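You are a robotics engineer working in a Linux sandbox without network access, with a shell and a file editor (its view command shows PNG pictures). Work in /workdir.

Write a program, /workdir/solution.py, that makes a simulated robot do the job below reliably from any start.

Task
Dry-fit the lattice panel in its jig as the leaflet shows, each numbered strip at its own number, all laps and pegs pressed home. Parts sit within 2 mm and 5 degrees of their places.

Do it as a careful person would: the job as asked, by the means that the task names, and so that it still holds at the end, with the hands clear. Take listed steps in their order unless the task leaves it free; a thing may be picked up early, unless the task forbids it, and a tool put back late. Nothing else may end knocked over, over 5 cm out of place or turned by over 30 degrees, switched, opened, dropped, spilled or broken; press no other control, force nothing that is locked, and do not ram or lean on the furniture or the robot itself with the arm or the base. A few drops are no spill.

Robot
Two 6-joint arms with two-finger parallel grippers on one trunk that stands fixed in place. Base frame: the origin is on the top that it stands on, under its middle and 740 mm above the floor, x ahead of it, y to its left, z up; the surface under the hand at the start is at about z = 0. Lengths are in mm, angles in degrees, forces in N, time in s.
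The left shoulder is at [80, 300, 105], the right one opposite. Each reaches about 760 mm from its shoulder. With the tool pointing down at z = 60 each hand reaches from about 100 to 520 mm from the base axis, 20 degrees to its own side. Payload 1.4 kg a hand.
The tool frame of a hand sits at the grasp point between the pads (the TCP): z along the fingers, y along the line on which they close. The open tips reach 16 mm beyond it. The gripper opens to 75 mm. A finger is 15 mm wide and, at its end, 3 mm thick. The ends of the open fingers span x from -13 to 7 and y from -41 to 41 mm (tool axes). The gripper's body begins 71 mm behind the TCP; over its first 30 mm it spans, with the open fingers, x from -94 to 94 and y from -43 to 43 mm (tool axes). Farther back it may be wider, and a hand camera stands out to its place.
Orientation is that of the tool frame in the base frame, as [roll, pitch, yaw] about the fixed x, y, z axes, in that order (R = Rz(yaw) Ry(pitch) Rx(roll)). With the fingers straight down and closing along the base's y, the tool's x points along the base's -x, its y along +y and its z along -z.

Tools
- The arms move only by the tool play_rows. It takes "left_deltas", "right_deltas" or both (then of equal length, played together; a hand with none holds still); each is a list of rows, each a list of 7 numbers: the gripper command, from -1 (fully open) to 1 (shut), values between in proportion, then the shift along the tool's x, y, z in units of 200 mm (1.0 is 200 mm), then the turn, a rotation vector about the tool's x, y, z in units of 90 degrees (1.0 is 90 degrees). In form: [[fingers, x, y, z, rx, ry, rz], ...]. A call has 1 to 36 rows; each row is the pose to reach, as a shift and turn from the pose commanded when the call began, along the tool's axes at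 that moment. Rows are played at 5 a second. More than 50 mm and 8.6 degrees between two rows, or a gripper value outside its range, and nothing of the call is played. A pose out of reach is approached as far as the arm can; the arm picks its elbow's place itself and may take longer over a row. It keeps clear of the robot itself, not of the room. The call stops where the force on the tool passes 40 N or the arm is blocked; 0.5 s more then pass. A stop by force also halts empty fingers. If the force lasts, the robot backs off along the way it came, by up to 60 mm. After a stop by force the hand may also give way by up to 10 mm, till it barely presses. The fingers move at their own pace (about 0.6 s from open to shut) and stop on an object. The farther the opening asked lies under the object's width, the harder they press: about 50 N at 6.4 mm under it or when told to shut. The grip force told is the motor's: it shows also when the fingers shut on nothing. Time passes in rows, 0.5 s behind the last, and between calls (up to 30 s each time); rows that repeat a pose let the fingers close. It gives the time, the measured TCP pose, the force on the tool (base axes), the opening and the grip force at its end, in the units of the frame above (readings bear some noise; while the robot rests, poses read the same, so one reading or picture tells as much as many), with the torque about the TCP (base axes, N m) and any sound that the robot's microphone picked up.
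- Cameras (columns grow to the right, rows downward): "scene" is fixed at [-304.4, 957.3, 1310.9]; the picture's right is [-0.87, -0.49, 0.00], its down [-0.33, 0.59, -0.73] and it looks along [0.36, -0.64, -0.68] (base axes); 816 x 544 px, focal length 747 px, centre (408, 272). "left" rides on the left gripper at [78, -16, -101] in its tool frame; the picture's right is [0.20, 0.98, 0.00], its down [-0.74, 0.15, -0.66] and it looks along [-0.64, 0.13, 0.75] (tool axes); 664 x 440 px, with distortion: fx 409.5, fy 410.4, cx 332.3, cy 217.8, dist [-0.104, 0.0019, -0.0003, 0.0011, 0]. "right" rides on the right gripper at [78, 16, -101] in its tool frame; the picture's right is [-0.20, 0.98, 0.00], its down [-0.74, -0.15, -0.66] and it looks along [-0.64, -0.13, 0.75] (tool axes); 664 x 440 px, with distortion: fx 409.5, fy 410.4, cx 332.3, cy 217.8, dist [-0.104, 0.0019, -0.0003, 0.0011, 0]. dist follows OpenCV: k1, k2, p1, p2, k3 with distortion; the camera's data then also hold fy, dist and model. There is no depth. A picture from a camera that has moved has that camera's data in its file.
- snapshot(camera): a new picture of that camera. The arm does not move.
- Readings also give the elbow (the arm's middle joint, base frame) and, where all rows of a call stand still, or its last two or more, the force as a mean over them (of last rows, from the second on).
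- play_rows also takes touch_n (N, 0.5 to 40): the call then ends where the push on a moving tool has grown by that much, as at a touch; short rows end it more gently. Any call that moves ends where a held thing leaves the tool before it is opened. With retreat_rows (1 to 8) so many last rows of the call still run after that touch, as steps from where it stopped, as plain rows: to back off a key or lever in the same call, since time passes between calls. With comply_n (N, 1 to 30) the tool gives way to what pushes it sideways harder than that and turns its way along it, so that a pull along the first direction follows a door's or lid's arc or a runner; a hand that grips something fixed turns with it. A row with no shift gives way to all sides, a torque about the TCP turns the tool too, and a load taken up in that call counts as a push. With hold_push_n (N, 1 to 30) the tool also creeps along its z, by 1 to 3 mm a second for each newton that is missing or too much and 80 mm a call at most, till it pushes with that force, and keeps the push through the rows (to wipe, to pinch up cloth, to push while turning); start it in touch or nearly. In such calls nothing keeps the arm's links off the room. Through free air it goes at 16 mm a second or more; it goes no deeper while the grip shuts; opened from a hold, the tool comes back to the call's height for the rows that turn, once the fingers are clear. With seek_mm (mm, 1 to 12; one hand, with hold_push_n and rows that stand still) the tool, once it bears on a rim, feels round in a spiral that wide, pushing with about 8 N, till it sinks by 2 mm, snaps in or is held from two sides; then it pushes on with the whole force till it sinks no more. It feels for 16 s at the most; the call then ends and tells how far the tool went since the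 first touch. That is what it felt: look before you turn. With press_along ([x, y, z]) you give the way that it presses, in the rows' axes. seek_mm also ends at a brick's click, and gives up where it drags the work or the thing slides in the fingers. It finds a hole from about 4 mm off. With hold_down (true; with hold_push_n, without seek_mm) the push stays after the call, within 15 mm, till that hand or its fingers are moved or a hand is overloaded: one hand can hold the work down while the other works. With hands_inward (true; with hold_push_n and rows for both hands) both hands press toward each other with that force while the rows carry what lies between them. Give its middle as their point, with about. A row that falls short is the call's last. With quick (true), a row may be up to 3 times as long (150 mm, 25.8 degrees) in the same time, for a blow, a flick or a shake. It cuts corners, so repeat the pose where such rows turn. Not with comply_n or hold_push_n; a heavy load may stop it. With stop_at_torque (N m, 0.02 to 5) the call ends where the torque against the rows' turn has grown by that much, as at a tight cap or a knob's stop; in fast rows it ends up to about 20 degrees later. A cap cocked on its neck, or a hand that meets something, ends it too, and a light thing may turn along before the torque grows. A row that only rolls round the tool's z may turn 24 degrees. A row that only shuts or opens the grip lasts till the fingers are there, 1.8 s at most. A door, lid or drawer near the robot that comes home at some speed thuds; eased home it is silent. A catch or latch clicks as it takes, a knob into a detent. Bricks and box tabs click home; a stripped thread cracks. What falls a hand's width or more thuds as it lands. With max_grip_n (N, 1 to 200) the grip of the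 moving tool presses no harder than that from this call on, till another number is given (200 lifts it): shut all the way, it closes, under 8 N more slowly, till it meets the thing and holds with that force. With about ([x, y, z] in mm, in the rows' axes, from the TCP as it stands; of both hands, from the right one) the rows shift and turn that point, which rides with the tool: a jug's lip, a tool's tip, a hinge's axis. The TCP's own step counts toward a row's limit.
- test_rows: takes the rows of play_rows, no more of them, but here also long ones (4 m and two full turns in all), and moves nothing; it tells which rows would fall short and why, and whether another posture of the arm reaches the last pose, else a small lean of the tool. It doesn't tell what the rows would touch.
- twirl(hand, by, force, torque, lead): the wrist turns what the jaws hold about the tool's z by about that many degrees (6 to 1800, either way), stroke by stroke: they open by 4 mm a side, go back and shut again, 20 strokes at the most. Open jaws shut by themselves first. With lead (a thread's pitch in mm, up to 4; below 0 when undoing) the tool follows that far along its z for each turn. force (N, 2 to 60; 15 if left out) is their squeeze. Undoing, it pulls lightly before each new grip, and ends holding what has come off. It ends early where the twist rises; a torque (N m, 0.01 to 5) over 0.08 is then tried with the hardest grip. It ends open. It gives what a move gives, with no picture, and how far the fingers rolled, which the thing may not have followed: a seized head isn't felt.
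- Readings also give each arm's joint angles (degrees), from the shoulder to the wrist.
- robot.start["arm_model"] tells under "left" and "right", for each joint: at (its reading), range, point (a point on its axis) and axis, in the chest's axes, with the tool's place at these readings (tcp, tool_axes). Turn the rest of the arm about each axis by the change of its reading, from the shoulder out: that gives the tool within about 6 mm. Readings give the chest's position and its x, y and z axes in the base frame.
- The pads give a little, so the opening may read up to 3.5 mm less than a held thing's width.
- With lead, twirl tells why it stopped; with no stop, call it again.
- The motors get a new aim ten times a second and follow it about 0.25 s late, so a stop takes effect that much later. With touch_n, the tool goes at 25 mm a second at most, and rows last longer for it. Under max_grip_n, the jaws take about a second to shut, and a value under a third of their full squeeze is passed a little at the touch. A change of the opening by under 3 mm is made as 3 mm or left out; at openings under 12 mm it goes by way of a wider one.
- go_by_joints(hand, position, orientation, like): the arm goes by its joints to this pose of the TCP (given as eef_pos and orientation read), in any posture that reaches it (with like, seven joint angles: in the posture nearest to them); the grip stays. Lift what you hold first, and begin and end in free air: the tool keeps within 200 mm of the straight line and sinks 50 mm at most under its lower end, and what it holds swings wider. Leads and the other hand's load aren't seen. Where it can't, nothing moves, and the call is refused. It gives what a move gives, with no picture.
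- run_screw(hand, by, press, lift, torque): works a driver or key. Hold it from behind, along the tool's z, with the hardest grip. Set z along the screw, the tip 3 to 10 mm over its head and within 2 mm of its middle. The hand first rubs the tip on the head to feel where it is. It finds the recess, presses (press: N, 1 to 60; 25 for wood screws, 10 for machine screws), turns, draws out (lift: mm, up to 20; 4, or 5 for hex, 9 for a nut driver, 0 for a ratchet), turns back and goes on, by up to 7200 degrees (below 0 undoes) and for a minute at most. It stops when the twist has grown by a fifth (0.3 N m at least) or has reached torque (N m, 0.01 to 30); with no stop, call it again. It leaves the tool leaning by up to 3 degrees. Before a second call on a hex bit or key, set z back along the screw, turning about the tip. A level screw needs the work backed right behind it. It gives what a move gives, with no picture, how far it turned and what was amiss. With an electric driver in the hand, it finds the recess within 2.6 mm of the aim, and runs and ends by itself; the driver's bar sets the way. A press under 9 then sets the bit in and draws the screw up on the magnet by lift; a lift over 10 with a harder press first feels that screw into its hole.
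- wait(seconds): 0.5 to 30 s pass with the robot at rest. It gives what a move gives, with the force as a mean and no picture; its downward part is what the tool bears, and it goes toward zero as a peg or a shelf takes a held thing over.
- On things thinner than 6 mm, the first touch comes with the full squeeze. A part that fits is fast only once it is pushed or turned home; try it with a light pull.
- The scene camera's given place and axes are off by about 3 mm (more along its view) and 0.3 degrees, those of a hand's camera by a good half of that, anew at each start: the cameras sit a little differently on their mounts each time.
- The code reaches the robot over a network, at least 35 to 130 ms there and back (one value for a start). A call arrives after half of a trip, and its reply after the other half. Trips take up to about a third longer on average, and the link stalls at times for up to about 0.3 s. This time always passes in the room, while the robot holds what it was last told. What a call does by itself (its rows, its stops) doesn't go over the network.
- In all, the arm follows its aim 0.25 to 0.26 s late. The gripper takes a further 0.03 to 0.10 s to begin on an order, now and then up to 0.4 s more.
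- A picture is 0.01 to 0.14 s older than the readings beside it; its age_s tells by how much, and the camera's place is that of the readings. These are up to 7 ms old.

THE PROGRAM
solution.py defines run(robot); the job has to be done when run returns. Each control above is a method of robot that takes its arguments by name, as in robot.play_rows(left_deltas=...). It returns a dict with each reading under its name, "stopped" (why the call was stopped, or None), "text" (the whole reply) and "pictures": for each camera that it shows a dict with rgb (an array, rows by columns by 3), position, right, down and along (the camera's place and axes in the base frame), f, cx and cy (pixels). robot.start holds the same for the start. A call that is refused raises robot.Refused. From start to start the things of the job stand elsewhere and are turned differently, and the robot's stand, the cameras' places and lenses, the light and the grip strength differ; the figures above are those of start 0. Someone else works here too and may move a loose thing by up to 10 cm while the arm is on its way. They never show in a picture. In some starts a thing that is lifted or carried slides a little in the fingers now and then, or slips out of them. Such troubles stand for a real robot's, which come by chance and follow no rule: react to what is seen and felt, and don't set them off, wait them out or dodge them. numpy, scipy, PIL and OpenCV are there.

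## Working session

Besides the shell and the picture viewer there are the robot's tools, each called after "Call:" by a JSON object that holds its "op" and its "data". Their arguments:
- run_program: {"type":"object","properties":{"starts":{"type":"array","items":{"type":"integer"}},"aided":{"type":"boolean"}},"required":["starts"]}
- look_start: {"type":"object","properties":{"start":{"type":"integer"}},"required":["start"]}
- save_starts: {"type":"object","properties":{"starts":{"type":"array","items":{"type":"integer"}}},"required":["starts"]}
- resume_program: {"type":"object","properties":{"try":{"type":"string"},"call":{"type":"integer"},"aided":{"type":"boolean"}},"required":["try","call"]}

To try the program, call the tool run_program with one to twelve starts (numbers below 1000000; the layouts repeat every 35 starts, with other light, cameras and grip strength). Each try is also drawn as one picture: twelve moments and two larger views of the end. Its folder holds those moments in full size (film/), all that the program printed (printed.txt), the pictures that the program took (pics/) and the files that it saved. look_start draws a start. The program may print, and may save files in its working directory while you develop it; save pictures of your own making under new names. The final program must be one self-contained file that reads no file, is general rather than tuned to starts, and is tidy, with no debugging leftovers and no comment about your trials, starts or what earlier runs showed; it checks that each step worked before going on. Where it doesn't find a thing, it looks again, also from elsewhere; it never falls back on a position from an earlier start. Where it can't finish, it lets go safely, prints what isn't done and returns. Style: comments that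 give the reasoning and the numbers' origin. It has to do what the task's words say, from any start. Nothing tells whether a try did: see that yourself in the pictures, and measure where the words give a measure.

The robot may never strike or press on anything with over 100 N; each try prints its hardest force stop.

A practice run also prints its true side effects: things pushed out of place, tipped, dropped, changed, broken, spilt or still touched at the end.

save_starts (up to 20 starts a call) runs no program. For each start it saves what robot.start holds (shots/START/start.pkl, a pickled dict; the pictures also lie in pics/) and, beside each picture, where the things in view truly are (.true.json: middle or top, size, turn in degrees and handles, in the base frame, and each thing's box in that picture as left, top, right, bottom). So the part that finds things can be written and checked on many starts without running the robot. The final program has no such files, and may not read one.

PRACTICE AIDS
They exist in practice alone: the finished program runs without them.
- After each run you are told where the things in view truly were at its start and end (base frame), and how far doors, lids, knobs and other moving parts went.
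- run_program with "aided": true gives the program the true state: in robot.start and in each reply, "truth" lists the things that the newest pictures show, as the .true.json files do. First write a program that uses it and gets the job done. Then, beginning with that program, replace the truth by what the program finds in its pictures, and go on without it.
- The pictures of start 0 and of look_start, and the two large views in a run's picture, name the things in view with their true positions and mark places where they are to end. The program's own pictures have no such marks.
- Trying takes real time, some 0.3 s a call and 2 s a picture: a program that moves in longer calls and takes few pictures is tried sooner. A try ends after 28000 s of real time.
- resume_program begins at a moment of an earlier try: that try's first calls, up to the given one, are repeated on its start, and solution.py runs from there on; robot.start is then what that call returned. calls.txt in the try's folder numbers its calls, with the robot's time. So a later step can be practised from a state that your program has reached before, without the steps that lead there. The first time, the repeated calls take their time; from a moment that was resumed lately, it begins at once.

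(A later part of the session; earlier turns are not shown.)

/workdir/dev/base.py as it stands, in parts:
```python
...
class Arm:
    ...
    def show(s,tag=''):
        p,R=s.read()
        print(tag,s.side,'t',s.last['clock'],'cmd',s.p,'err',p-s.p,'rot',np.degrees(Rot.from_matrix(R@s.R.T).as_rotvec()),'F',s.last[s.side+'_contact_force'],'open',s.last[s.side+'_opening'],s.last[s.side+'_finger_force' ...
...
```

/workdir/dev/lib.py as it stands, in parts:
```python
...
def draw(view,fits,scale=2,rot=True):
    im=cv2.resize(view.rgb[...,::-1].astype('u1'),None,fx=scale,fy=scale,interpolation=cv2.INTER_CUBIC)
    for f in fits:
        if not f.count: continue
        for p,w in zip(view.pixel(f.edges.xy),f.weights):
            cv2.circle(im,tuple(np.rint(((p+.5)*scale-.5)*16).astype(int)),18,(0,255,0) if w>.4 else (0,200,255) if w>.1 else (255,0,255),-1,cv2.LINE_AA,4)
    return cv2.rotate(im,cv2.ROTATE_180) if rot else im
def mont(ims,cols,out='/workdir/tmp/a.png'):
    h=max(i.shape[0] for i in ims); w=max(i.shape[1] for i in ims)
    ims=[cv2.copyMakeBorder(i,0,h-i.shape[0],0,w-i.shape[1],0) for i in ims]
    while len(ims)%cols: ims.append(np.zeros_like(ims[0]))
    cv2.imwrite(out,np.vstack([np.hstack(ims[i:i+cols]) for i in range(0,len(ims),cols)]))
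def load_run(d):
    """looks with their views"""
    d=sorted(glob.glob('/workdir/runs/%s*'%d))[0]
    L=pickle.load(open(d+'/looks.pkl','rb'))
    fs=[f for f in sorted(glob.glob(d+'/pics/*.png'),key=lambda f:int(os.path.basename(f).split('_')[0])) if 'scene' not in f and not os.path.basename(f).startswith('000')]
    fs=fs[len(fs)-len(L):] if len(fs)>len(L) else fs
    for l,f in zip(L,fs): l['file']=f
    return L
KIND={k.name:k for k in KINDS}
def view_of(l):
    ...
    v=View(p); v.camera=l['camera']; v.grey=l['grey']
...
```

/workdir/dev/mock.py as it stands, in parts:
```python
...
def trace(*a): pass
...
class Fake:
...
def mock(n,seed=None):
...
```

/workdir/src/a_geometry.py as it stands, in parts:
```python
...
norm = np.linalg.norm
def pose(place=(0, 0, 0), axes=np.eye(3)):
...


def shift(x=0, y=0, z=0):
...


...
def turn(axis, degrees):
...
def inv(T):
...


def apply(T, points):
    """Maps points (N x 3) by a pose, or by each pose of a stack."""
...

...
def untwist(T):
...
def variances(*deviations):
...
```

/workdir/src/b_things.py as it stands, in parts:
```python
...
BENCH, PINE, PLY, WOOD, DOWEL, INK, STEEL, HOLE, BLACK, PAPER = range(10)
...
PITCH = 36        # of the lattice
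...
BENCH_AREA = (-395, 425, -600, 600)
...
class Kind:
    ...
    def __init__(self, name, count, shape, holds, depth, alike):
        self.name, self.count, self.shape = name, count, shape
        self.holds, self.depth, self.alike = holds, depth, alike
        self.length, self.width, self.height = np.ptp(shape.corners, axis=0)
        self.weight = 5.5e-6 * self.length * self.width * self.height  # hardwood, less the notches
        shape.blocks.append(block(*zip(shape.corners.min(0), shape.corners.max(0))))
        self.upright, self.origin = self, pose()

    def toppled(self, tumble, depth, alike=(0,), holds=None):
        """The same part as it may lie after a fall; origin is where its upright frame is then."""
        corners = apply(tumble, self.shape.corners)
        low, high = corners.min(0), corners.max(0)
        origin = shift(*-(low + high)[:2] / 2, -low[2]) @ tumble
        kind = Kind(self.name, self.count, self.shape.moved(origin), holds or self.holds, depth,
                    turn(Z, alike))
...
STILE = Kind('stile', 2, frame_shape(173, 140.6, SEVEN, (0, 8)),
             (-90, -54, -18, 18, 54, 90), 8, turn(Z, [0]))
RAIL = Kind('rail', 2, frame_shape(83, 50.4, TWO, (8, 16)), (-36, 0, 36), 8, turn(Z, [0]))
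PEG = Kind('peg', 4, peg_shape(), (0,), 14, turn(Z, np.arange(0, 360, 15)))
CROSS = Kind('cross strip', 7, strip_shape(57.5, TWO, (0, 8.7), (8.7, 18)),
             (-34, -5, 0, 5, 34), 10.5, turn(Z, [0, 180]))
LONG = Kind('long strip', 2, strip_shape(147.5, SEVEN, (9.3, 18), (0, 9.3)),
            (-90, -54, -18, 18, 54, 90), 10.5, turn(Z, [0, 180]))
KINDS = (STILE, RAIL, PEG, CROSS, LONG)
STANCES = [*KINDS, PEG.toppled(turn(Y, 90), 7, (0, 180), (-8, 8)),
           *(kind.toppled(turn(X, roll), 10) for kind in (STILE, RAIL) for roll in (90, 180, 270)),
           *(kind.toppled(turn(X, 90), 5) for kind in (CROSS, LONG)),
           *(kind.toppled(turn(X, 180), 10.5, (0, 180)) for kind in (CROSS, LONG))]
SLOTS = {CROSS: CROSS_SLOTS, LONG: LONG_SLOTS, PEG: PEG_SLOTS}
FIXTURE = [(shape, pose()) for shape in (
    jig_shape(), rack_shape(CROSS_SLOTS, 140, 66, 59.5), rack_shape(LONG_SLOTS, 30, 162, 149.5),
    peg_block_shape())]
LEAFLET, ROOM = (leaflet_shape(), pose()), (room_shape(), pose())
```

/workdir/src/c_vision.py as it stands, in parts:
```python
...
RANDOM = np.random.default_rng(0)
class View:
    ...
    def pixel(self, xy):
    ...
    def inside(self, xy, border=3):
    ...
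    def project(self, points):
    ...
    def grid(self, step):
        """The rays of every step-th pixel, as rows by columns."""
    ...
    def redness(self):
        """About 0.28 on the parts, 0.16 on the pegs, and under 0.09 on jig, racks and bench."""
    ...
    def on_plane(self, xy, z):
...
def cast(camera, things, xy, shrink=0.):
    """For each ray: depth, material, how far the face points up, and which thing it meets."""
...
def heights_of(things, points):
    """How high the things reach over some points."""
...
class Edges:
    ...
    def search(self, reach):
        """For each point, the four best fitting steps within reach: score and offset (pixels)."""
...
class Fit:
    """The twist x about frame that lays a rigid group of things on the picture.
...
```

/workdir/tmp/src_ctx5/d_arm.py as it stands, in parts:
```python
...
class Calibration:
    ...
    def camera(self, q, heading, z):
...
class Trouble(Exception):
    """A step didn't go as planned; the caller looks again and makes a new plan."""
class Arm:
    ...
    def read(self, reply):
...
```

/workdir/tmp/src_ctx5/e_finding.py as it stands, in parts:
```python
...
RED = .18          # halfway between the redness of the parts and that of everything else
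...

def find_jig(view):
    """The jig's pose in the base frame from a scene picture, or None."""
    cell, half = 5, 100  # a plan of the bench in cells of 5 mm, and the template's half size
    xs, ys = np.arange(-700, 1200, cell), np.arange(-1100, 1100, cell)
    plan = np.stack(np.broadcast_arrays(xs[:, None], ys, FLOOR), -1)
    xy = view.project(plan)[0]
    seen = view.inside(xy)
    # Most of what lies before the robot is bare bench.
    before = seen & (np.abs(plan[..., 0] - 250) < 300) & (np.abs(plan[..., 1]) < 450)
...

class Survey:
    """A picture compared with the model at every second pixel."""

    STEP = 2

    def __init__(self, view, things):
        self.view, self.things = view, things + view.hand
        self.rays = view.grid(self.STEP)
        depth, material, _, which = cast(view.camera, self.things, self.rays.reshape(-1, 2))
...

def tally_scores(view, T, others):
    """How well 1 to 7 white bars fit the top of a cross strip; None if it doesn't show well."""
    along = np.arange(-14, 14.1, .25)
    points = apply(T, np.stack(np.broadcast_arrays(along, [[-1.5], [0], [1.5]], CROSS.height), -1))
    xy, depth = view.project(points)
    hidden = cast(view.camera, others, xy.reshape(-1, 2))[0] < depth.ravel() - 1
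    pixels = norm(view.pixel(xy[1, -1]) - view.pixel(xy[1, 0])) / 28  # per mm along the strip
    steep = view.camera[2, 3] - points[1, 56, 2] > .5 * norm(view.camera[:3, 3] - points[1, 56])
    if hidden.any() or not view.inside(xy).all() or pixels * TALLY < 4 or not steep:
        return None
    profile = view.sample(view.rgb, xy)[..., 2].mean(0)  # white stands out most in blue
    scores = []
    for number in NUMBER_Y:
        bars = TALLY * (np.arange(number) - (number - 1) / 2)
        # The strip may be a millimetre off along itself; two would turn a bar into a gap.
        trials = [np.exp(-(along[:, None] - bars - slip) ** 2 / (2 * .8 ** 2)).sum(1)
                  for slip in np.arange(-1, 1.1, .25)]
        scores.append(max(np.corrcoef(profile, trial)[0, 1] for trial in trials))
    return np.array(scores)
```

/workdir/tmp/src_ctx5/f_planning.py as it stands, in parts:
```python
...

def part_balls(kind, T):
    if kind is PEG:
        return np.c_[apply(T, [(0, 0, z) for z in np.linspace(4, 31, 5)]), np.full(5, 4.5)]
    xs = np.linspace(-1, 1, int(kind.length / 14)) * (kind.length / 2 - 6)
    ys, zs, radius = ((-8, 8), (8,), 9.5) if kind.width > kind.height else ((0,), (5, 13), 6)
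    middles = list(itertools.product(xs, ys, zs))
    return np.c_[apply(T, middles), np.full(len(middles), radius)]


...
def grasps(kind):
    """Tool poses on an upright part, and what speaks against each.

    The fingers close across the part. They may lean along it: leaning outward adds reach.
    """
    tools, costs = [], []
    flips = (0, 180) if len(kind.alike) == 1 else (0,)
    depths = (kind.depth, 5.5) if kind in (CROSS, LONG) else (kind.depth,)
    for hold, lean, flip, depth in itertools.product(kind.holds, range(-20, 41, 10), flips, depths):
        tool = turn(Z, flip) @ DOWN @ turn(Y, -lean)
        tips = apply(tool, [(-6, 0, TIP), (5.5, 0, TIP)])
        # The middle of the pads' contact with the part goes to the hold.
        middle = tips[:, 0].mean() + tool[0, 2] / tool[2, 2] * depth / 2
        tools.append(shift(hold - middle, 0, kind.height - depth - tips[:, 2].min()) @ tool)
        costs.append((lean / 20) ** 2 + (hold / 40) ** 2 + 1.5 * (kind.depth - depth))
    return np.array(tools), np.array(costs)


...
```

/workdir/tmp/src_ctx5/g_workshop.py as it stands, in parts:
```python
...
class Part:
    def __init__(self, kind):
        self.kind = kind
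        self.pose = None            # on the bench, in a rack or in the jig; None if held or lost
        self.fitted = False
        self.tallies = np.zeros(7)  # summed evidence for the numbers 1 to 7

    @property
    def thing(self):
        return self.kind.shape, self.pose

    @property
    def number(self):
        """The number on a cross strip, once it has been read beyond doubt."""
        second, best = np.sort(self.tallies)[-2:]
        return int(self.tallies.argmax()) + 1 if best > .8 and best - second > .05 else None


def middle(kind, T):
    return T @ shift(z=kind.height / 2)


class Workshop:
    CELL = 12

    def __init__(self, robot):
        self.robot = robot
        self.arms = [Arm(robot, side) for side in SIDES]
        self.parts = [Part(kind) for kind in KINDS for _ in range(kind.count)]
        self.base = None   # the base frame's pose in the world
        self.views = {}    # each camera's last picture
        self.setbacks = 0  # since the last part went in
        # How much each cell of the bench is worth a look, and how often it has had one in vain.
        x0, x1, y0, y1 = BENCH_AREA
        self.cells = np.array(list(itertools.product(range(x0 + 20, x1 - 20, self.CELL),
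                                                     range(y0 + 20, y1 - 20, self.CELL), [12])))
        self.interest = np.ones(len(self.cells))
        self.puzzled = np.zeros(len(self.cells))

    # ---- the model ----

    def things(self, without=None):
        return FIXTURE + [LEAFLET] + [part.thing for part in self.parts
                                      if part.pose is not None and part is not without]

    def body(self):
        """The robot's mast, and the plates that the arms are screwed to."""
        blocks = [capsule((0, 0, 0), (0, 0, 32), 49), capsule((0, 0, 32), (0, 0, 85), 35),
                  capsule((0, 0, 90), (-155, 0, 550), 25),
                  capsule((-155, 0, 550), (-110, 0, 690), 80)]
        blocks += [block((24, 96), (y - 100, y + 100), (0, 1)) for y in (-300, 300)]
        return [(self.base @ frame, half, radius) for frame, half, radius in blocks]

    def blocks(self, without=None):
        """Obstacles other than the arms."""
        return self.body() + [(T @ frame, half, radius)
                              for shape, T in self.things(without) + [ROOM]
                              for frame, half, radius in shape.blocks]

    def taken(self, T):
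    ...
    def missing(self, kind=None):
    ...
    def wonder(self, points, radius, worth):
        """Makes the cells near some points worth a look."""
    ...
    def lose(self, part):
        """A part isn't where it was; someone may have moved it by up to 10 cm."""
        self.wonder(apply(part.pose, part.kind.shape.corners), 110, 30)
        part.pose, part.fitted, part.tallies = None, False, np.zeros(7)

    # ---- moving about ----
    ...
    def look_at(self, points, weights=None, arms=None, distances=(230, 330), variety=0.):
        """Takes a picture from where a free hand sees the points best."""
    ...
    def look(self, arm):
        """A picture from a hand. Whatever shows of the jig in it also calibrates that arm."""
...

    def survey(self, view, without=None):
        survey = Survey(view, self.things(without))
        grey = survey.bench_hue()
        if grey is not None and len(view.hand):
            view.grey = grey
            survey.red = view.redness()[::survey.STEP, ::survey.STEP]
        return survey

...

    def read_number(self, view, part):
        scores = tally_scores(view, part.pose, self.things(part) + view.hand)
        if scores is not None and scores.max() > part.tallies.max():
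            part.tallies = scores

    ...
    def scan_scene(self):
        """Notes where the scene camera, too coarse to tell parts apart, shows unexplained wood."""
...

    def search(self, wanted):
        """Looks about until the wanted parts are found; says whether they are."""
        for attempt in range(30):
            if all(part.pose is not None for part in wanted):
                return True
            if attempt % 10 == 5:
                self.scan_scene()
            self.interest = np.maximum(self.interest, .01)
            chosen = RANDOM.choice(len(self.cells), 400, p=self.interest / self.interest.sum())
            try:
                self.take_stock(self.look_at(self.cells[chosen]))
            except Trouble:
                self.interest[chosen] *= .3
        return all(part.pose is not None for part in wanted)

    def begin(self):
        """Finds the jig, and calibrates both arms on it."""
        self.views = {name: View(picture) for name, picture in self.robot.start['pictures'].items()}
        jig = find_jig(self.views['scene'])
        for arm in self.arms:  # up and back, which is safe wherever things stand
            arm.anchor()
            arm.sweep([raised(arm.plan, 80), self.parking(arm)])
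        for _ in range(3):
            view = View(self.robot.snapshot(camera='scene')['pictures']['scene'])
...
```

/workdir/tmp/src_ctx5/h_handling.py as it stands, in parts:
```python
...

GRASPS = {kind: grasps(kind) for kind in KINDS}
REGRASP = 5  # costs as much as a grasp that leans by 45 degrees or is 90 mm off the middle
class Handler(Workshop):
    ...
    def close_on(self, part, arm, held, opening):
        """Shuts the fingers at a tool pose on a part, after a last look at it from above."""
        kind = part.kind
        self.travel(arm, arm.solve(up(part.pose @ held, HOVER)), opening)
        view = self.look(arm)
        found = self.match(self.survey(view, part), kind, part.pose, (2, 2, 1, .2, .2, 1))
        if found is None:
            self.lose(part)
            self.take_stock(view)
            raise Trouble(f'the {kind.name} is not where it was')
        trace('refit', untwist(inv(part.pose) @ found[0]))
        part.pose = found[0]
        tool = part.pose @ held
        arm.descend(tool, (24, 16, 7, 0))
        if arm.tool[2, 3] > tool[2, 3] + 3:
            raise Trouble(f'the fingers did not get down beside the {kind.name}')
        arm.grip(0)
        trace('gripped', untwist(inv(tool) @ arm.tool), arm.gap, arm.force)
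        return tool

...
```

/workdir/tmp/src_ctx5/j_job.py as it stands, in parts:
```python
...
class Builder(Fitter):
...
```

```bash
cd /workdir && python3 - <<'E'
p='src/e_finding.py'; s=open(p).read()
a=s.index('class Survey:'); b=s.index('def tally_scores')
s=s[:a]+'''def middle(kind, T):
    return T @ shift(z=kind.height / 2)


class Survey:
    """A picture compared with the model at every second pixel."""

    STEP = 2

    def __init__(self, view, things):
        self.view, self.ground, self.things = view, things, things + view.hand
        self.rays = view.grid(self.STEP)
        depth, material, _, _ = cast(view.camera, self.things, self.rays.reshape(-1, 2))
        self.depth, self.material = (a.reshape(self.rays.shape[:2]) for a in (depth, material))
        self.points = apply(view.camera, np.dstack([self.rays * self.depth[..., None], self.depth]))
        self.area = (self.depth * self.STEP / view.f) ** 2  # of a pixel, in square mm
        x0, x1, y0, y1 = BENCH_AREA
        self.on_bench = ((self.points[..., :2] > (x0, y0))
                         & (self.points[..., :2] < (x1, y1))).all(-1)
        bare = self.on_bench & (self.material == BENCH)
        if view.hand and bare.mean() > .04:
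            view.grey = np.median(view.hue[::self.STEP, ::self.STEP][bare], 0)
        self.red = view.redness()[::self.STEP, ::self.STEP]
        # Where the colour tells nothing new: on known wood, the hand, the leaflet, in the dark.
        self.mute = grown(np.isin(self.material, (WOOD, DOWEL, BLACK, PAPER)), 1) \\
            | (view.ycc[::self.STEP, ::self.STEP, 0] < 15)

    def evidence(self, pale=False):
        """1 for wood that the model doesn't explain, -2 where there plainly is none, else 0."""
        level = np.where(self.material == BENCH, .08, .115) if pale else RED
        return np.where(self.red > level, 1, -2).astype('f4') * ~self.mute

    def strays(self, pale=False):
        """Masks of the patches of unexplained wood, largest first."""
        wood = (self.evidence(pale) > 0) & self.on_bench
        # The white tallies and the dark notches would cut a strip into pieces.
        size = int(9 * self.view.f / np.median(self.depth) / self.STEP) * 2 + 1
        joined = cv2.morphologyEx(wood.astype('u1'), cv2.MORPH_CLOSE, np.ones((min(size, 9),) * 2))
        count, labels = cv2.connectedComponents(joined)
        areas = np.bincount(labels[wood], self.area[wood], count)
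        patches = [wood & (labels == k) for k in np.argsort(-areas) if k and areas[k] > 120]
        # Colours run into each other, so red wood has a pale fringe.
        return [patch for patch in patches if not pale or (self.red[patch] > .21).mean() < .15]

    def silhouette(self, kind, T):
        """The pixels at which a part in that pose would show."""
        depth, _, _, which = cast(self.view.camera, [(kind.shape, T)], self.rays.reshape(-1, 2))
        return ((which == 0) & (depth < self.depth.ravel() + 1)).reshape(self.depth.shape)

    def rim(self, silhouette):
        """The pixels around a silhouette at which no wood is expected."""
        return grown(silhouette, 5) & ~grown(silhouette, 2) & ~self.mute

    def coloured(self, kind, silhouette):
        """How much of a silhouette has the part's colour."""
        level, rim = RED, self.rim(silhouette)
        if kind.upright is PEG and rim.any():  # pale, but about 0.1 redder than what is around it
            level = np.median(self.red[rim]) + .05
        return (self.red[silhouette] > level).mean() if silhouette.any() else 0.

    def visible(self, points, border=6):
        """Which points are in view and not hidden, and their rows and columns."""
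        xy, depth = self.view.project(points)
        spots = (self.view.pixel(xy) / self.STEP).round().astype(int)[..., ::-1]
        index = tuple(np.moveaxis(spots.clip(0, np.array(self.depth.shape) - 1), -1, 0))
        return self.view.inside(xy, border) & (self.depth[index] > depth - 4), index

    def shows_well(self, kind, T):
        eye = self.view.camera[:3, 3] - middle(kind, T)[:3, 3]
        top = apply(T, [(x, 0, kind.height) for x in np.linspace(-.5, .5, 21) * kind.length])
        return self.visible(top)[0].mean() > .6 and norm(eye) < 420 and eye[2] > .45 * norm(eye)

    def match(self, kind, T, spread):
        """Fits a part near a pose: a score and the fitted pose, or None if it isn't there."""
        fit = Fit(self.view, [(kind.shape, T)], self.things, middle(kind, T), variances(*spread))
        share, count = (.2, 10) if kind.upright is PEG else (.4, 20)  # round, so with soft edges
        T = fit.move @ T
        if fit.share < share or fit.count < count \\
                or self.coloured(kind, self.silhouette(kind, T)) < .6:
            return None
        return (fit.share - .75 * share) * fit.count, T

    def directions(self, patch, z, evidence):
        """The three directions along which most of a patch's outline runs, seen from above."""
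        outline = patch & grown(evidence < 0, 1)
        points = self.view.on_plane(self.rays[outline], z)
        across = apply(turn(Z, -np.arange(180)), points)[..., 1] / 2.5
        scores = np.array([(np.bincount((row - row.min(initial=0)).astype(int)) ** 2).sum()
                           for row in across])
        peaks = np.flatnonzero(scores == maximum_filter1d(scores, 13, mode='wrap'))
        return peaks[np.argsort(-scores[peaks])[:3]]

    def placements(self, kind, patch, frame, evidence):
        """Where along the axes of frame a part covers most of a patch, and little besides.

        If its ends don't show there are several such poses.
        """
        size = np.array([kind.length, kind.width])
        points = self.view.on_plane(self.rays[patch][::5], frame[2, 3] + kind.height / 2)
        points = apply(inv(frame), points)[:, :2]
        low = np.minimum(points.min(0), points.max(0) - size) - 10
        xs, ys = map(np.arange, low, np.maximum(points.max(0), points.min(0) + size) + 10, (2, 2))
        plan = 0
        for z in (1, kind.height - 1):
            seen, index = self.visible(apply(frame, np.stack(
                np.broadcast_arrays(xs[:, None], ys, z), -1)), 0)
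            plan = plan + evidence[index] * seen
        sums = cv2.matchTemplate(plan, np.ones((size / 2).round().astype(int), 'f4'), cv2.TM_CCORR)
        best = sums.max(1)
        rows = np.flatnonzero((best > best.max() - 3 * kind.width) & (best > 0))
        rows = rows[(rows - best.argmax()) % 6 == 0][:12]
        return [frame @ shift(*low + 2 * np.array([row, sums[row].argmax()]) + size / 2 - 1)
                for row in rows]

    def settled(self, kind, T):
        """The pose in which a part that shows at T would rest on what is under it."""
        xs = np.linspace(-.49, .49, 24) * kind.length
        under = list(itertools.product(xs, np.array([-.3, 0, .3]) * kind.width, [0]))
        eye = self.view.camera[:3, 3]
        for _ in range(2):
            heights = heights_of(self.ground, apply(T, under)).reshape(24, 3).max(1)
            # It lies on two points, one to either side of its middle.
            slopes = (heights[12:] - heights[:12, None]) / (xs[12:] - xs[:12, None])
            levels = heights[12:] - slopes * xs[12:]
            ray = middle(kind, T)[:3, 3] - eye
            T = pose(ray * (levels.max() - T[2, 3]) / ray[2]) @ T
        return T @ turn(Y, -np.degrees(np.arctan(slopes.flat[levels.argmax()])))

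    def explanations(self, patch, pale):
        """The parts that a patch might be, best first: score, kind and pose."""
        evidence = self.evidence(pale)
        levels = np.unique(np.percentile(self.points[grown(patch, 6), 2], (20, 95)).round())
        guesses = []
        for z in levels:
            for yaw in self.directions(patch, z + 8, evidence):
                guesses += [(kind, self.settled(kind, T))
                            for kind in STANCES if (kind.upright is PEG) == pale
                            for T in self.placements(kind, patch, turn(Z, yaw) @ shift(z=z), evidence)]
        covers = np.array([(evidence * self.area)[self.silhouette(*guess)].sum()
                           for guess in guesses])
        found = []
        for k in np.argsort(-covers)[:24]:
            kind, T = guesses[k]
            # Close to a step it may be tilted in any way.
            spread = (4, 3, 1, .3, .3, 1.5) if len(levels) == 1 else (4, 3, 2.5, 8, 1.5, 1.5)
            for flip in (0, 180)[:3 - min(len(kind.alike), 2)]:
                result = covers[k] > .6 * covers.max() and self.match(kind, T @ turn(Z, flip), spread)
                if result:
                    found.append((result[0], kind, result[1]))
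        return sorted(found, key=lambda each: -each[0])


'''+s[b:]
s=s.replace('''def find_jig(view):''','''def grown(mask, pixels):
    return cv2.dilate(mask.astype('u1'), np.ones((2 * pixels + 1,) * 2)) > 0


def find_jig(view):''')
open(p,'w').write(s)
E
cat > tmp/i1.py <<'E'
exec(open('/workdir/dev/lib.py').read())
def sname(k): return k.name[:2]+('' if k is k.upright else '/%d'%round(abs(untwist(k.origin)[3:].sum())%360 if k.upright is PEG else untwist(k.origin)[3]%360))
def apart(kind,A,B):
    return min(norm(apply(A@S,kind.shape.corners)-apply(B,kind.shape.corners),axis=1).max() for S in kind.alike)
for run in sys.argv[1:]:
    L=load_run(run); import re
    n=int(re.search(r'ck (\d+)',open(sorted(glob.glob('runs/%s*'%run))[0]+'/log.txt').read()).group(1))
    final=[l for l in L if l['n']>n][0]['parts']
    racked=lambda k,p: any(norm(s[:3,3]-p[:3,3])<3 for s in SLOTS.get(KIND[k],[]))
    loose=[(KIND[k],p) for k,p,f in final if p is not None and not racked(k,p)]
    for l in [l for l in L if l['n']<=n][2:22]:
        v=view_of(l); things=FIXTURE+[LEAFLET]+[(KIND[k].shape,p) for k,p,f in final if p is not None and racked(k,p)]
        sv=Survey(v,things)
        for patch in sv.strays()[:4]:
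            t=time.process_time(); f=sv.explanations(patch,False); t=time.process_time()-t
            if not f: print(run[4:],l['n'],'none area %d'%sv.area[patch].sum(),'%.1fs'%t); continue
            s,kind,T=f[0]
            err=min([apart(kind,T,p) for k,p in loose if k is kind],default=999)
            riv=[(round(s2),sname(k2)) for s2,k2,T2 in f if k2 is not kind or apart(kind,T,T2)>10][:2]
            print(run[4:],l['n'],sname(kind),round(s),'err %.0f'%err,riv,'%.1fs'%t,'' if err<10 else '<<<')
E
OMP_NUM_THREADS=1 python3 tmp/i1.py 027_start7 2>&1 | head -70
```

```text
start7 14 cr 49 err 2 [(36, 'cr/180')] 0.3s 
start7 17 cr 77 err 2 [(71, 'lo/180'), (44, 'cr/180')] 0.3s 
start7 22 none area 133 0.6s
start7 25 lo 19 err 999 [(19, 'lo/180'), (16, 'cr/180')] 0.4s <<<
start7 28 st/270 36 err 999 [(36, 'st/270'), (36, 'st/270')] 1.9s <<<
start7 31 cr 39 err 1 [(35, 'cr/180'), (16, 'cr/90')] 0.1s 
start7 33 st 89 err 2 [(68, 'st'), (59, 'st')] 1.1s 
start7 35 st 189 err 1 [(120, 'st'), (104, 'st/180')] 1.2s 
start7 37 st 119 err 0 [(69, 'st'), (40, 'st/180')] 0.7s 
start7 37 st 84 err 1 [(66, 'ra/180'), (55, 'st/180')] 0.7s 
start7 37 ra 63 err 213 [(54, 'ra'), (15, 'cr/90')] 0.5s <<<
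start7 37 ra 36 err 5 [(35, 'ra'), (34, 'st/180')] 0.8s 
start7 39 st 104 err 2 [(70, 'st/180'), (68, 'st')] 1.0s 
start7 39 st 137 err 2 [(94, 'ra/180'), (90, 'st')] 1.0s 
start7 39 ra 93 err 7 [(86, 'st/180'), (69, 'ra')] 0.7s 
start7 39 ra 100 err 214 [(90, 'ra/180'), (77, 'ra')] 0.3s <<<
start7 41 st 184 err 0 [(110, 'st'), (94, 'st/180')] 1.0s 
start7 41 st 147 err 1 [(109, 'st'), (92, 'ra/180')] 0.7s 
start7 41 ra 30 err 213 [(29, 'ra'), (29, 'st/180')] 0.6s <<<
start7 41 ra 35 err 3 [(35, 'ra'), (34, 'st/180')] 0.5s 
start7 44 cr 53 err 1 [(38, 'cr/180')] 0.2s 
start7 48 ra 110 err 0 [(92, 'st/180'), (88, 'ra')] 0.6s 
start7 48 ra 86 err 213 [(67, 'st/180'), (66, 'ra')] 0.8s <<<
start7 48 st 61 err 1 [(60, 'ra/180'), (40, 'ra')] 0.4s 
start7 48 ra/180 33 err 999 [(32, 'st'), (32, 'ra/180')] 0.4s <<<
start7 51 ra/180 57 err 999 [(56, 'st'), (55, 'st')] 1.4s <<<
start7 54 st 62 err 1 [(46, 'ra/180'), (46, 'ra/180')] 0.7s 
start7 54 ra 90 err 214 [(81, 'ra'), (18, 'ra/180')] 0.4s <<<
start7 54 none area 1354 0.4s
start7 54 none area 230 0.4s
start7 57 cr 61 err 0 [(46, 'cr/180')] 0.1s 
start7 61 st/180 105 err 999 [(104, 'st/180'), (104, 'st')] 1.4s <<<
start7 61 cr/180 12 err 999 [(12, 'cr'), (12, 'lo/180')] 0.6s <<<
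start7 63 st 29 err 104 [(29, 'st/180'), (26, 'ra/180')] 1.1s <<<
start7 63 lo 7 err 999 [(7, 'cr/180'), (6, 'lo/180')] 0.8s <<<
start7 65 none area 137 0.8s
```

```bash
cd /workdir && python3 - <<'E'
p='src/e_finding.py'; s=open(p).read()
a=s.index('    def explanations(self, patch, pale):'); b=s.index('def tally_scores')
s=s[:a]+'''    def ranked(self, guesses, spread, evidence):
        """Fits the guesses (kind, pose) that cover most wood; gives score, kind, pose of each."""
        covers = np.array([(evidence * self.area)[self.silhouette(*guess)].sum()
                           for guess in guesses])
        found = []
        for k in np.argsort(-covers)[:24]:
            kind, T = guesses[k]
            for flip in kind.flips if covers[k] > .6 * covers.max() else ():
                result = self.match(kind, T @ turn(Z, flip), spread)
                found += [(result[0], kind, result[1])] if result else []
        return found

    def explanations(self, patch, pale):
        """The parts that a patch might be, however they lie."""
        evidence, guesses = self.evidence(pale), []
        levels = np.unique(np.percentile(self.points[grown(patch, 6), 2], (20, 95)).round())
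        for z in levels:
            for yaw in self.directions(patch, z + 8, evidence):
                frame = turn(Z, yaw) @ shift(z=z)
                guesses += [(kind, self.settled(kind, T))
                            for kind in STANCES if (kind.upright is PEG) == pale
                            for T in self.placements(kind, patch, frame, evidence)]
        # On the bench it lies level; on or beside something it may be tilted.
        return self.ranked(guesses, (4, 3, .5, .3, .3, 1.5), evidence) + (
            self.ranked(guesses, (4, 3, 2.5, 8, 1.5, 1.5), evidence) if len(levels) > 1 else [])


'''+s[b:]
open(p,'w').write(s)

p='src/b_things.py'; s=open(p).read()
s=s.replace('''        self.upright, self.origin = self, pose()
''','''        self.upright, self.origin = self, pose()
        self.flips = (0, 180) if len(alike) == 1 else (0,)  # the ways round that differ

    def apart(self, A, B):
        """How far the part's corners move, at the most, between two poses."""
        moves = apply(A @ self.alike, self.shape.corners) - apply(B, self.shape.corners)
        return norm(moves, axis=2).max(1).min()
''')
open(p,'w').write(s)

p='src/f_planning.py'; s=open(p).read()
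s=s.replace('''    flips = (0, 180) if len(kind.alike) == 1 else (0,)
    depths = (kind.depth, 5.5) if kind in (CROSS, LONG) else (kind.depth,)
    for hold, lean, flip, depth in itertools.product(kind.holds, range(-20, 41, 10), flips, depths):
''','''    depths = (kind.depth, 5.5) if kind in (CROSS, LONG) else (kind.depth,)
    for hold, lean, flip, depth in itertools.product(kind.holds, range(-20, 41, 10), kind.flips,
                                                     depths):
''')
s=s.replace('''def part_balls(kind, T):
    if kind is PEG:''','''def part_balls(kind, T):
    kind, T = kind.upright, T @ kind.origin
    if kind is PEG:''')
open(p,'w').write(s)

p='src/g_workshop.py'; s=open(p).read()
s=s.replace('''def middle(kind, T):
    return T @ shift(z=kind.height / 2)


''','')
s=s.replace('''        self.kind = kind
        self.pose = None ''','''        self.kind = kind            # as it stands or lies now
        self.pose = None ''')
s=s.replace('''        self.cells = np.array(list(itertools.product(range(x0 + 20, x1 - 20, self.CELL),
                                                     range(y0 + 20, y1 - 20, self.CELL), [12])))
''','''        cells = np.array(list(itertools.product(range(x0 + 20, x1 - 20, self.CELL),
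                                                range(y0 + 20, y1 - 20, self.CELL), [12])))
        self.cells = cells[heights_of([LEAFLET], cells) < 1]
''')
s=s.replace('''        self.setbacks = 0  # since the last part went in
''','''        self.setbacks = 0  # since the last part went in
        self.fallen = []   # the kinds of which a part has been dropped
''')
s=s.replace('''        part.pose, part.fitted, part.tallies = None, False, np.zeros(7)
''','''        part.kind, part.pose, part.fitted, part.tallies = part.kind.upright, None, False, np.zeros(7)
''')
a=s.index('    def survey(self, view, without=None):'); b=s.index('    def read_number(self, view, part):')
s=s[:a]+'''    def recheck(self, view, part):
        """Measures a part anew. If it isn't about where it was, it is lost; says which."""
        survey, kind = Survey(view, self.things(part)), part.kind
        level = part.pose[2, 2] > np.cos(np.radians(1))
        spread = (2, 2, 1, .2, .2, 1) if level else (2, 2, 2, 4, 1, 1)
        found = survey.match(kind, part.pose, spread)
        # Notches repeat, so a part that has been moved along itself still fits quite well.
        guesses = [(kind, part.pose @ shift(k * PITCH)) for k in range(-3, 4)
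                   if kind.length > 4 * PITCH]
        if found is None or any(score > 1.05 * found[0] + 6 and kind.apart(T, found[1]) > 20
                                for score, _, T in survey.ranked(guesses, spread, survey.evidence())):
            self.lose(part)
            return False
        part.pose = found[1]
        return True

    def identify(self, survey, patch, pale):
        """Enters the part that a patch of wood is, if that is clear; says whether it was."""
        # Unless a part is missing or has been dropped, it has to fit better to be believed.
        found = [(score - 10 * (not self.missing(kind.upright))
                  - 10 * (kind not in KINDS and kind.upright not in self.fallen)
                  - .1 * score * (T[2, 2] < np.cos(np.radians(1))), kind, T)
                 for score, kind, T in survey.explanations(patch, pale)]
        score, kind, T = max(found, key=lambda each: each[0], default=(0, None, None))
        if score < (5 if pale else 20):
            return False
        rivals = [(other, U) for each, other, U in found if each > .92 * score - (2 if pale else 4)
                  and (other is not kind or kind.apart(T, U) > 12)]
        if rivals:
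            for other, U in rivals + [(kind, T)]:
                self.wonder(apply(U, other.shape.corners), 20, 100)
            return False
        for part in self.parts if not self.missing(kind.upright) else []:
            if part.kind.upright is kind.upright and part.loose \\
                    and norm(part.pose[:3, 3] - T[:3, 3]) < 120:
                self.lose(part)  # it may be the one that was moved here
        for part in self.missing(kind.upright)[:1]:
            slots = [slot for slot in SLOTS.get(kind, []) if kind.apart(slot, T) < 20]
            part.kind, part.pose = kind, (slots + [T])[0]
            return True
        return False

    def take_stock(self, view):
        """Updates all that is known about the loose parts from a hand's picture."""
        survey = Survey(view, self.things())
        around = grown(np.any([p for p in survey.strays() if survey.area[p].sum() > 400], 0)
                       & survey.on_bench, 3)
        for part in self.parts:
            if part.loose and survey.shows_well(part.kind, part.pose):
                silhouette = survey.silhouette(part.kind, part.pose)
                if survey.coloured(part.kind, silhouette) < .3:
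                    self.lose(part)
                elif (silhouette & around).any() and part.kind in (STILE, RAIL):
                    self.recheck(view, part)
        survey = Survey(view, self.things())
        for kind, slots in SLOTS.items():
            spread = (.3 if kind is PEG else 1.2, .4, .4, .3, .3, .3)
            for slot in slots:
                if self.missing(kind) and not self.taken(slot) and survey.shows_well(kind, slot) \\
                        and survey.match(kind, slot, spread):
                    self.missing(kind)[0].pose = slot
                    survey = Survey(view, self.things())
        # Pegs are pale, and are only sought outside their block once it has been seen.
        strays = []
        for pale in (False, True)[:1 + (0 < len(self.missing(PEG)) < PEG.count)]:
            while any(self.identify(survey, patch, pale) for patch in survey.strays(pale)[:4]):
                survey = Survey(view, self.things())
            strays += survey.strays(pale)
        for part in self.parts:
            if part.kind is CROSS and part.loose:
                self.read_number(view, part)

        xy, depth = view.project(self.cells)
        seen = view.inside(xy, 15) & (depth < 500) & (view.camera[2, 3] > .45 * depth)
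        seen[seen] = cast(view.camera, view.hand + [LEAFLET], xy[seen])[0] > depth[seen] - 5
        self.interest[seen] *= .02
        for patch in strays:
            self.puzzled[self.wonder(view.on_plane(survey.rays[patch], 12), 45, 100)] += 1

'''+s[b:]
s=s.replace('''    @property
    def number(self):''','''    @property
    def loose(self):
        return self.pose is not None and not self.fitted

    @property
    def number(self):''')
a=s.index('    def search(self, wanted):'); b=s.index('    def begin(self):')
s=s[:a]+'''    def search(self, wanted):
        """Looks about until the wanted parts are found, or it seems no use."""
        for attempt in range(36):
            kinds = [part.kind for part in wanted if part.pose is None]
            if not kinds:
                return
            if attempt % 12 == 6:
                self.scan_scene()
            slots = [slot[:3, 3] for kind in kinds for slot in SLOTS.get(kind, [])
                     if not self.taken(slot)]
            if slots and attempt % 6 == 3:
                points = np.array(slots) + (0, 0, 20)
            else:
                self.interest = np.maximum(self.interest, .01)
                chosen = RANDOM.choice(len(self.cells), 400, p=self.interest / self.interest.sum())
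                points = self.cells[chosen]
                self.interest[chosen] *= .7  # some can't be seen from anywhere
            try:
                self.take_stock(self.look_at(points, variety=.4))
            except Trouble:
                continue

'''+s[b:]
open(p,'w').write(s)

p='src/h_handling.py'; s=open(p).read()
a=s.index("        view = self.look(arm)\n        found = self.match("); b=s.index("        tool = part.pose @ held\n        arm.descend")
s=s[:a]+'''        view, before = self.look(arm), part.pose
        if not self.recheck(view, part):
            self.take_stock(view)
            raise Trouble(f'the {kind.name} is not where it was')
        trace('refit', untwist(inv(before) @ part.pose))
        survey = Survey(view, self.things())
        if survey.coloured(STILE, survey.rim(survey.silhouette(kind, part.pose))) > .08:
            self.take_stock(view)
            raise Trouble(f'something lies beside the {kind.name}')
'''+s[b:]
s=s.replace("GRASPS = {kind: grasps(kind) for kind in KINDS}","GRASPS = {kind: grasps(kind) for kind in STANCES}")
open(p,'w').write(s)
E
cat > tmp/i2.py <<'E'
# replay take_stock over a run's looks before the first pick
exec(open('/workdir/dev/mock.py').read().split("if __name__")[0])
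import re
for run in sys.argv[1:]:
    L=load_run(run); d=sorted(glob.glob('runs/%s*'%run))[0]; s=int(d.split('start')[1])%35
    n=int(re.search(r'ck (\d+)',open(d+'/log.txt').read()).group(1))
    truth=mock(s); w=Builder(Fake(s)); t=time.process_time(); k=0; ls=[l for l in L if l['n']<=n]
    seen={'left':0,'right':0}
    for l in ls:
        seen[l['side']]+=1
        if seen[l['side']]>2: w.take_stock(view_of(l)); k+=1
        if not w.missing(): break
    errs=[(p.kind.name[:2]+'*'*(p.kind not in KINDS),round(min(p.kind.upright.apart(p.pose@p.kind.origin,q.pose) for q in truth.parts if q.kind is p.kind.upright))) for p in w.parts if p.pose is not None]
    print(run,'looks',k,'of',len(ls),'missing',[p.kind.name for p in w.missing()],[e for e in errs if e[1]>2],'%.0fs'%(time.process_time()-t),flush=True)
E
OMP_NUM_THREADS=1 python3 tmp/i2.py 027_start2 027_start5 027_start7 027_start8 027_start9 027_start10 027_start12 027_start13 027_start21 027_start23 2>&1 | tail -30
```

```text
027_start2 looks 36 of 40 missing ['peg'] [('ra', 3)] 22s
027_start5 looks 10 of 14 missing ['rail', 'cross strip'] [('st', 6), ('st', 4), ('ra', 6)] 17s
027_start7 looks 15 of 40 missing [] [('ra', 9)] 17s
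027_start8 looks 16 of 21 missing [] [('st', 3), ('ra', 3), ('ra', 274)] 28s
027_start9 looks 36 of 40 missing ['rail'] [('ra', 3), ('pe*', 77), ('lo*', 19)] 22s
027_start10 looks 36 of 40 missing ['peg', 'peg'] [('st', 3), ('cr', 215), ('lo', 416)] 52s
027_start12 looks 9 of 22 missing [] [] 24s
027_start13 looks 8 of 13 missing [] [('cr', 5)] 21s
027_start21 looks 11 of 20 missing [] [('st', 4), ('ra', 5)] 28s
027_start23 looks 12 of 19 missing [] [('st', 3), ('cr', 201), ('lo', 577)] 15s
```

```bash
cd /workdir && cat > tmp/i3.py <<'E'
exec(open('/workdir/dev/mock.py').read().split("if __name__")[0])
import re
def sname(k): return k.name[:2]+('' if k is k.upright else '/%d'%round(abs(untwist(k.origin)[3:].sum())%360 if k.upright is PEG else untwist(k.origin)[3]%360))
ims=[]
for run in sys.argv[1:]:
    L=load_run(run); d=sorted(glob.glob('runs/%s*'%run))[0]; s=int(d.split('start')[1])%35
    n=int(re.search(r'ck (\d+)',open(d+'/log.txt').read()).group(1))
    truth=mock(s); w=Builder(Fake(s)); ls=[l for l in L if l['n']<=n]
    seen={'left':0,'right':0}
    _ex=Survey.explanations; last=[0]
    def ex(self,patch,pale): last[0]=_ex(self,patch,pale); return last[0]
    Survey.explanations=ex
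    def ident(survey,patch,pale):
        before=[p.pose for p in w.parts]; r=Workshop.identify(w,survey,patch,pale)
        for p,b in zip(w.parts,before):
            if p.pose is not None and p.pose is not b:
                e=min(p.kind.upright.apart(p.pose@p.kind.origin,q.pose) for q in truth.parts if q.kind is p.kind.upright)
                if e>10:
                    f=Fit(survey.view,[p.thing],survey.things,middle(p.kind,p.pose),variances(.3,.3,.3,.1,.1,.1))
                    print(run,l['n'],l['anchored'],sname(p.kind),untwist(p.pose),'err',round(e),'share %.2f n %d'%(f.share,f.count),[(round(a),sname(b)) for a,b,c in sorted(last[0],key=lambda e:-e[0])[:4]])
                    ims.append(draw(survey.view,[f],1))
        return r
    w.identify=ident
    for l in ls:
        seen[l['side']]+=1
        if seen[l['side']]>2: w.take_stock(view_of(l))
        if not w.missing(): break
    Survey.explanations=_ex
if ims: mont([cv2.resize(i,None,fx=.75,fy=.75,interpolation=cv2.INTER_AREA) for i in ims[:9]],3)
E
OMP_NUM_THREADS=1 python3 tmp/i3.py 027_start9 027_start10 027_start23 027_start8 2>&1 | tail -30
```

```text
027_start9 19 True lo/90 [157.63   2.96  11.22   0.7   -0.73 -90.04] err 19 share 0.61 n 310 [(96, 'lo/90'), (95, 'lo/90'), (92, 'lo/90'), (91, 'lo/90')]
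027_start9 19 True pe/90 [ 33.71 457.13   0.05   0.     0.01  57.52] err 77 share 0.65 n 46 [(23, 'pe/90'), (23, 'pe/90'), (15, 'pe/90'), (7, 'pe/90')]
027_start10 13 True lo [-14.22 380.36  15.06   6.63   1.83  88.79] err 416 share 0.67 n 64 [(28, 'lo/180'), (24, 'lo'), (18, 'lo/180'), (17, 'lo')]
027_start10 68 True cr [147.69  75.37   7.65  12.45  12.41  89.24] err 215 share 0.25 n 85 [(49, 'lo'), (48, 'cr'), (46, 'lo'), (45, 'lo/180')]
027_start23 17 True lo [-233.6   359.91   -0.1     0.21    0.14    0.11] err 577 share 0.93 n 43 [(28, 'lo'), (27, 'cr/180'), (27, 'lo'), (26, 'cr/180')]
027_start23 20 True cr [152.29  89.08   9.12  -7.05  -6.35  89.52] err 201 share 0.74 n 99 [(44, 'cr'), (39, 'cr/180'), (38, 'lo'), (38, 'lo')]
027_start8 38 True ra [  13.93 -416.23   -0.5     0.13   -0.18  140.63] err 274 share 0.81 n 205 [(104, 'ra'), (87, 'ra')]
```

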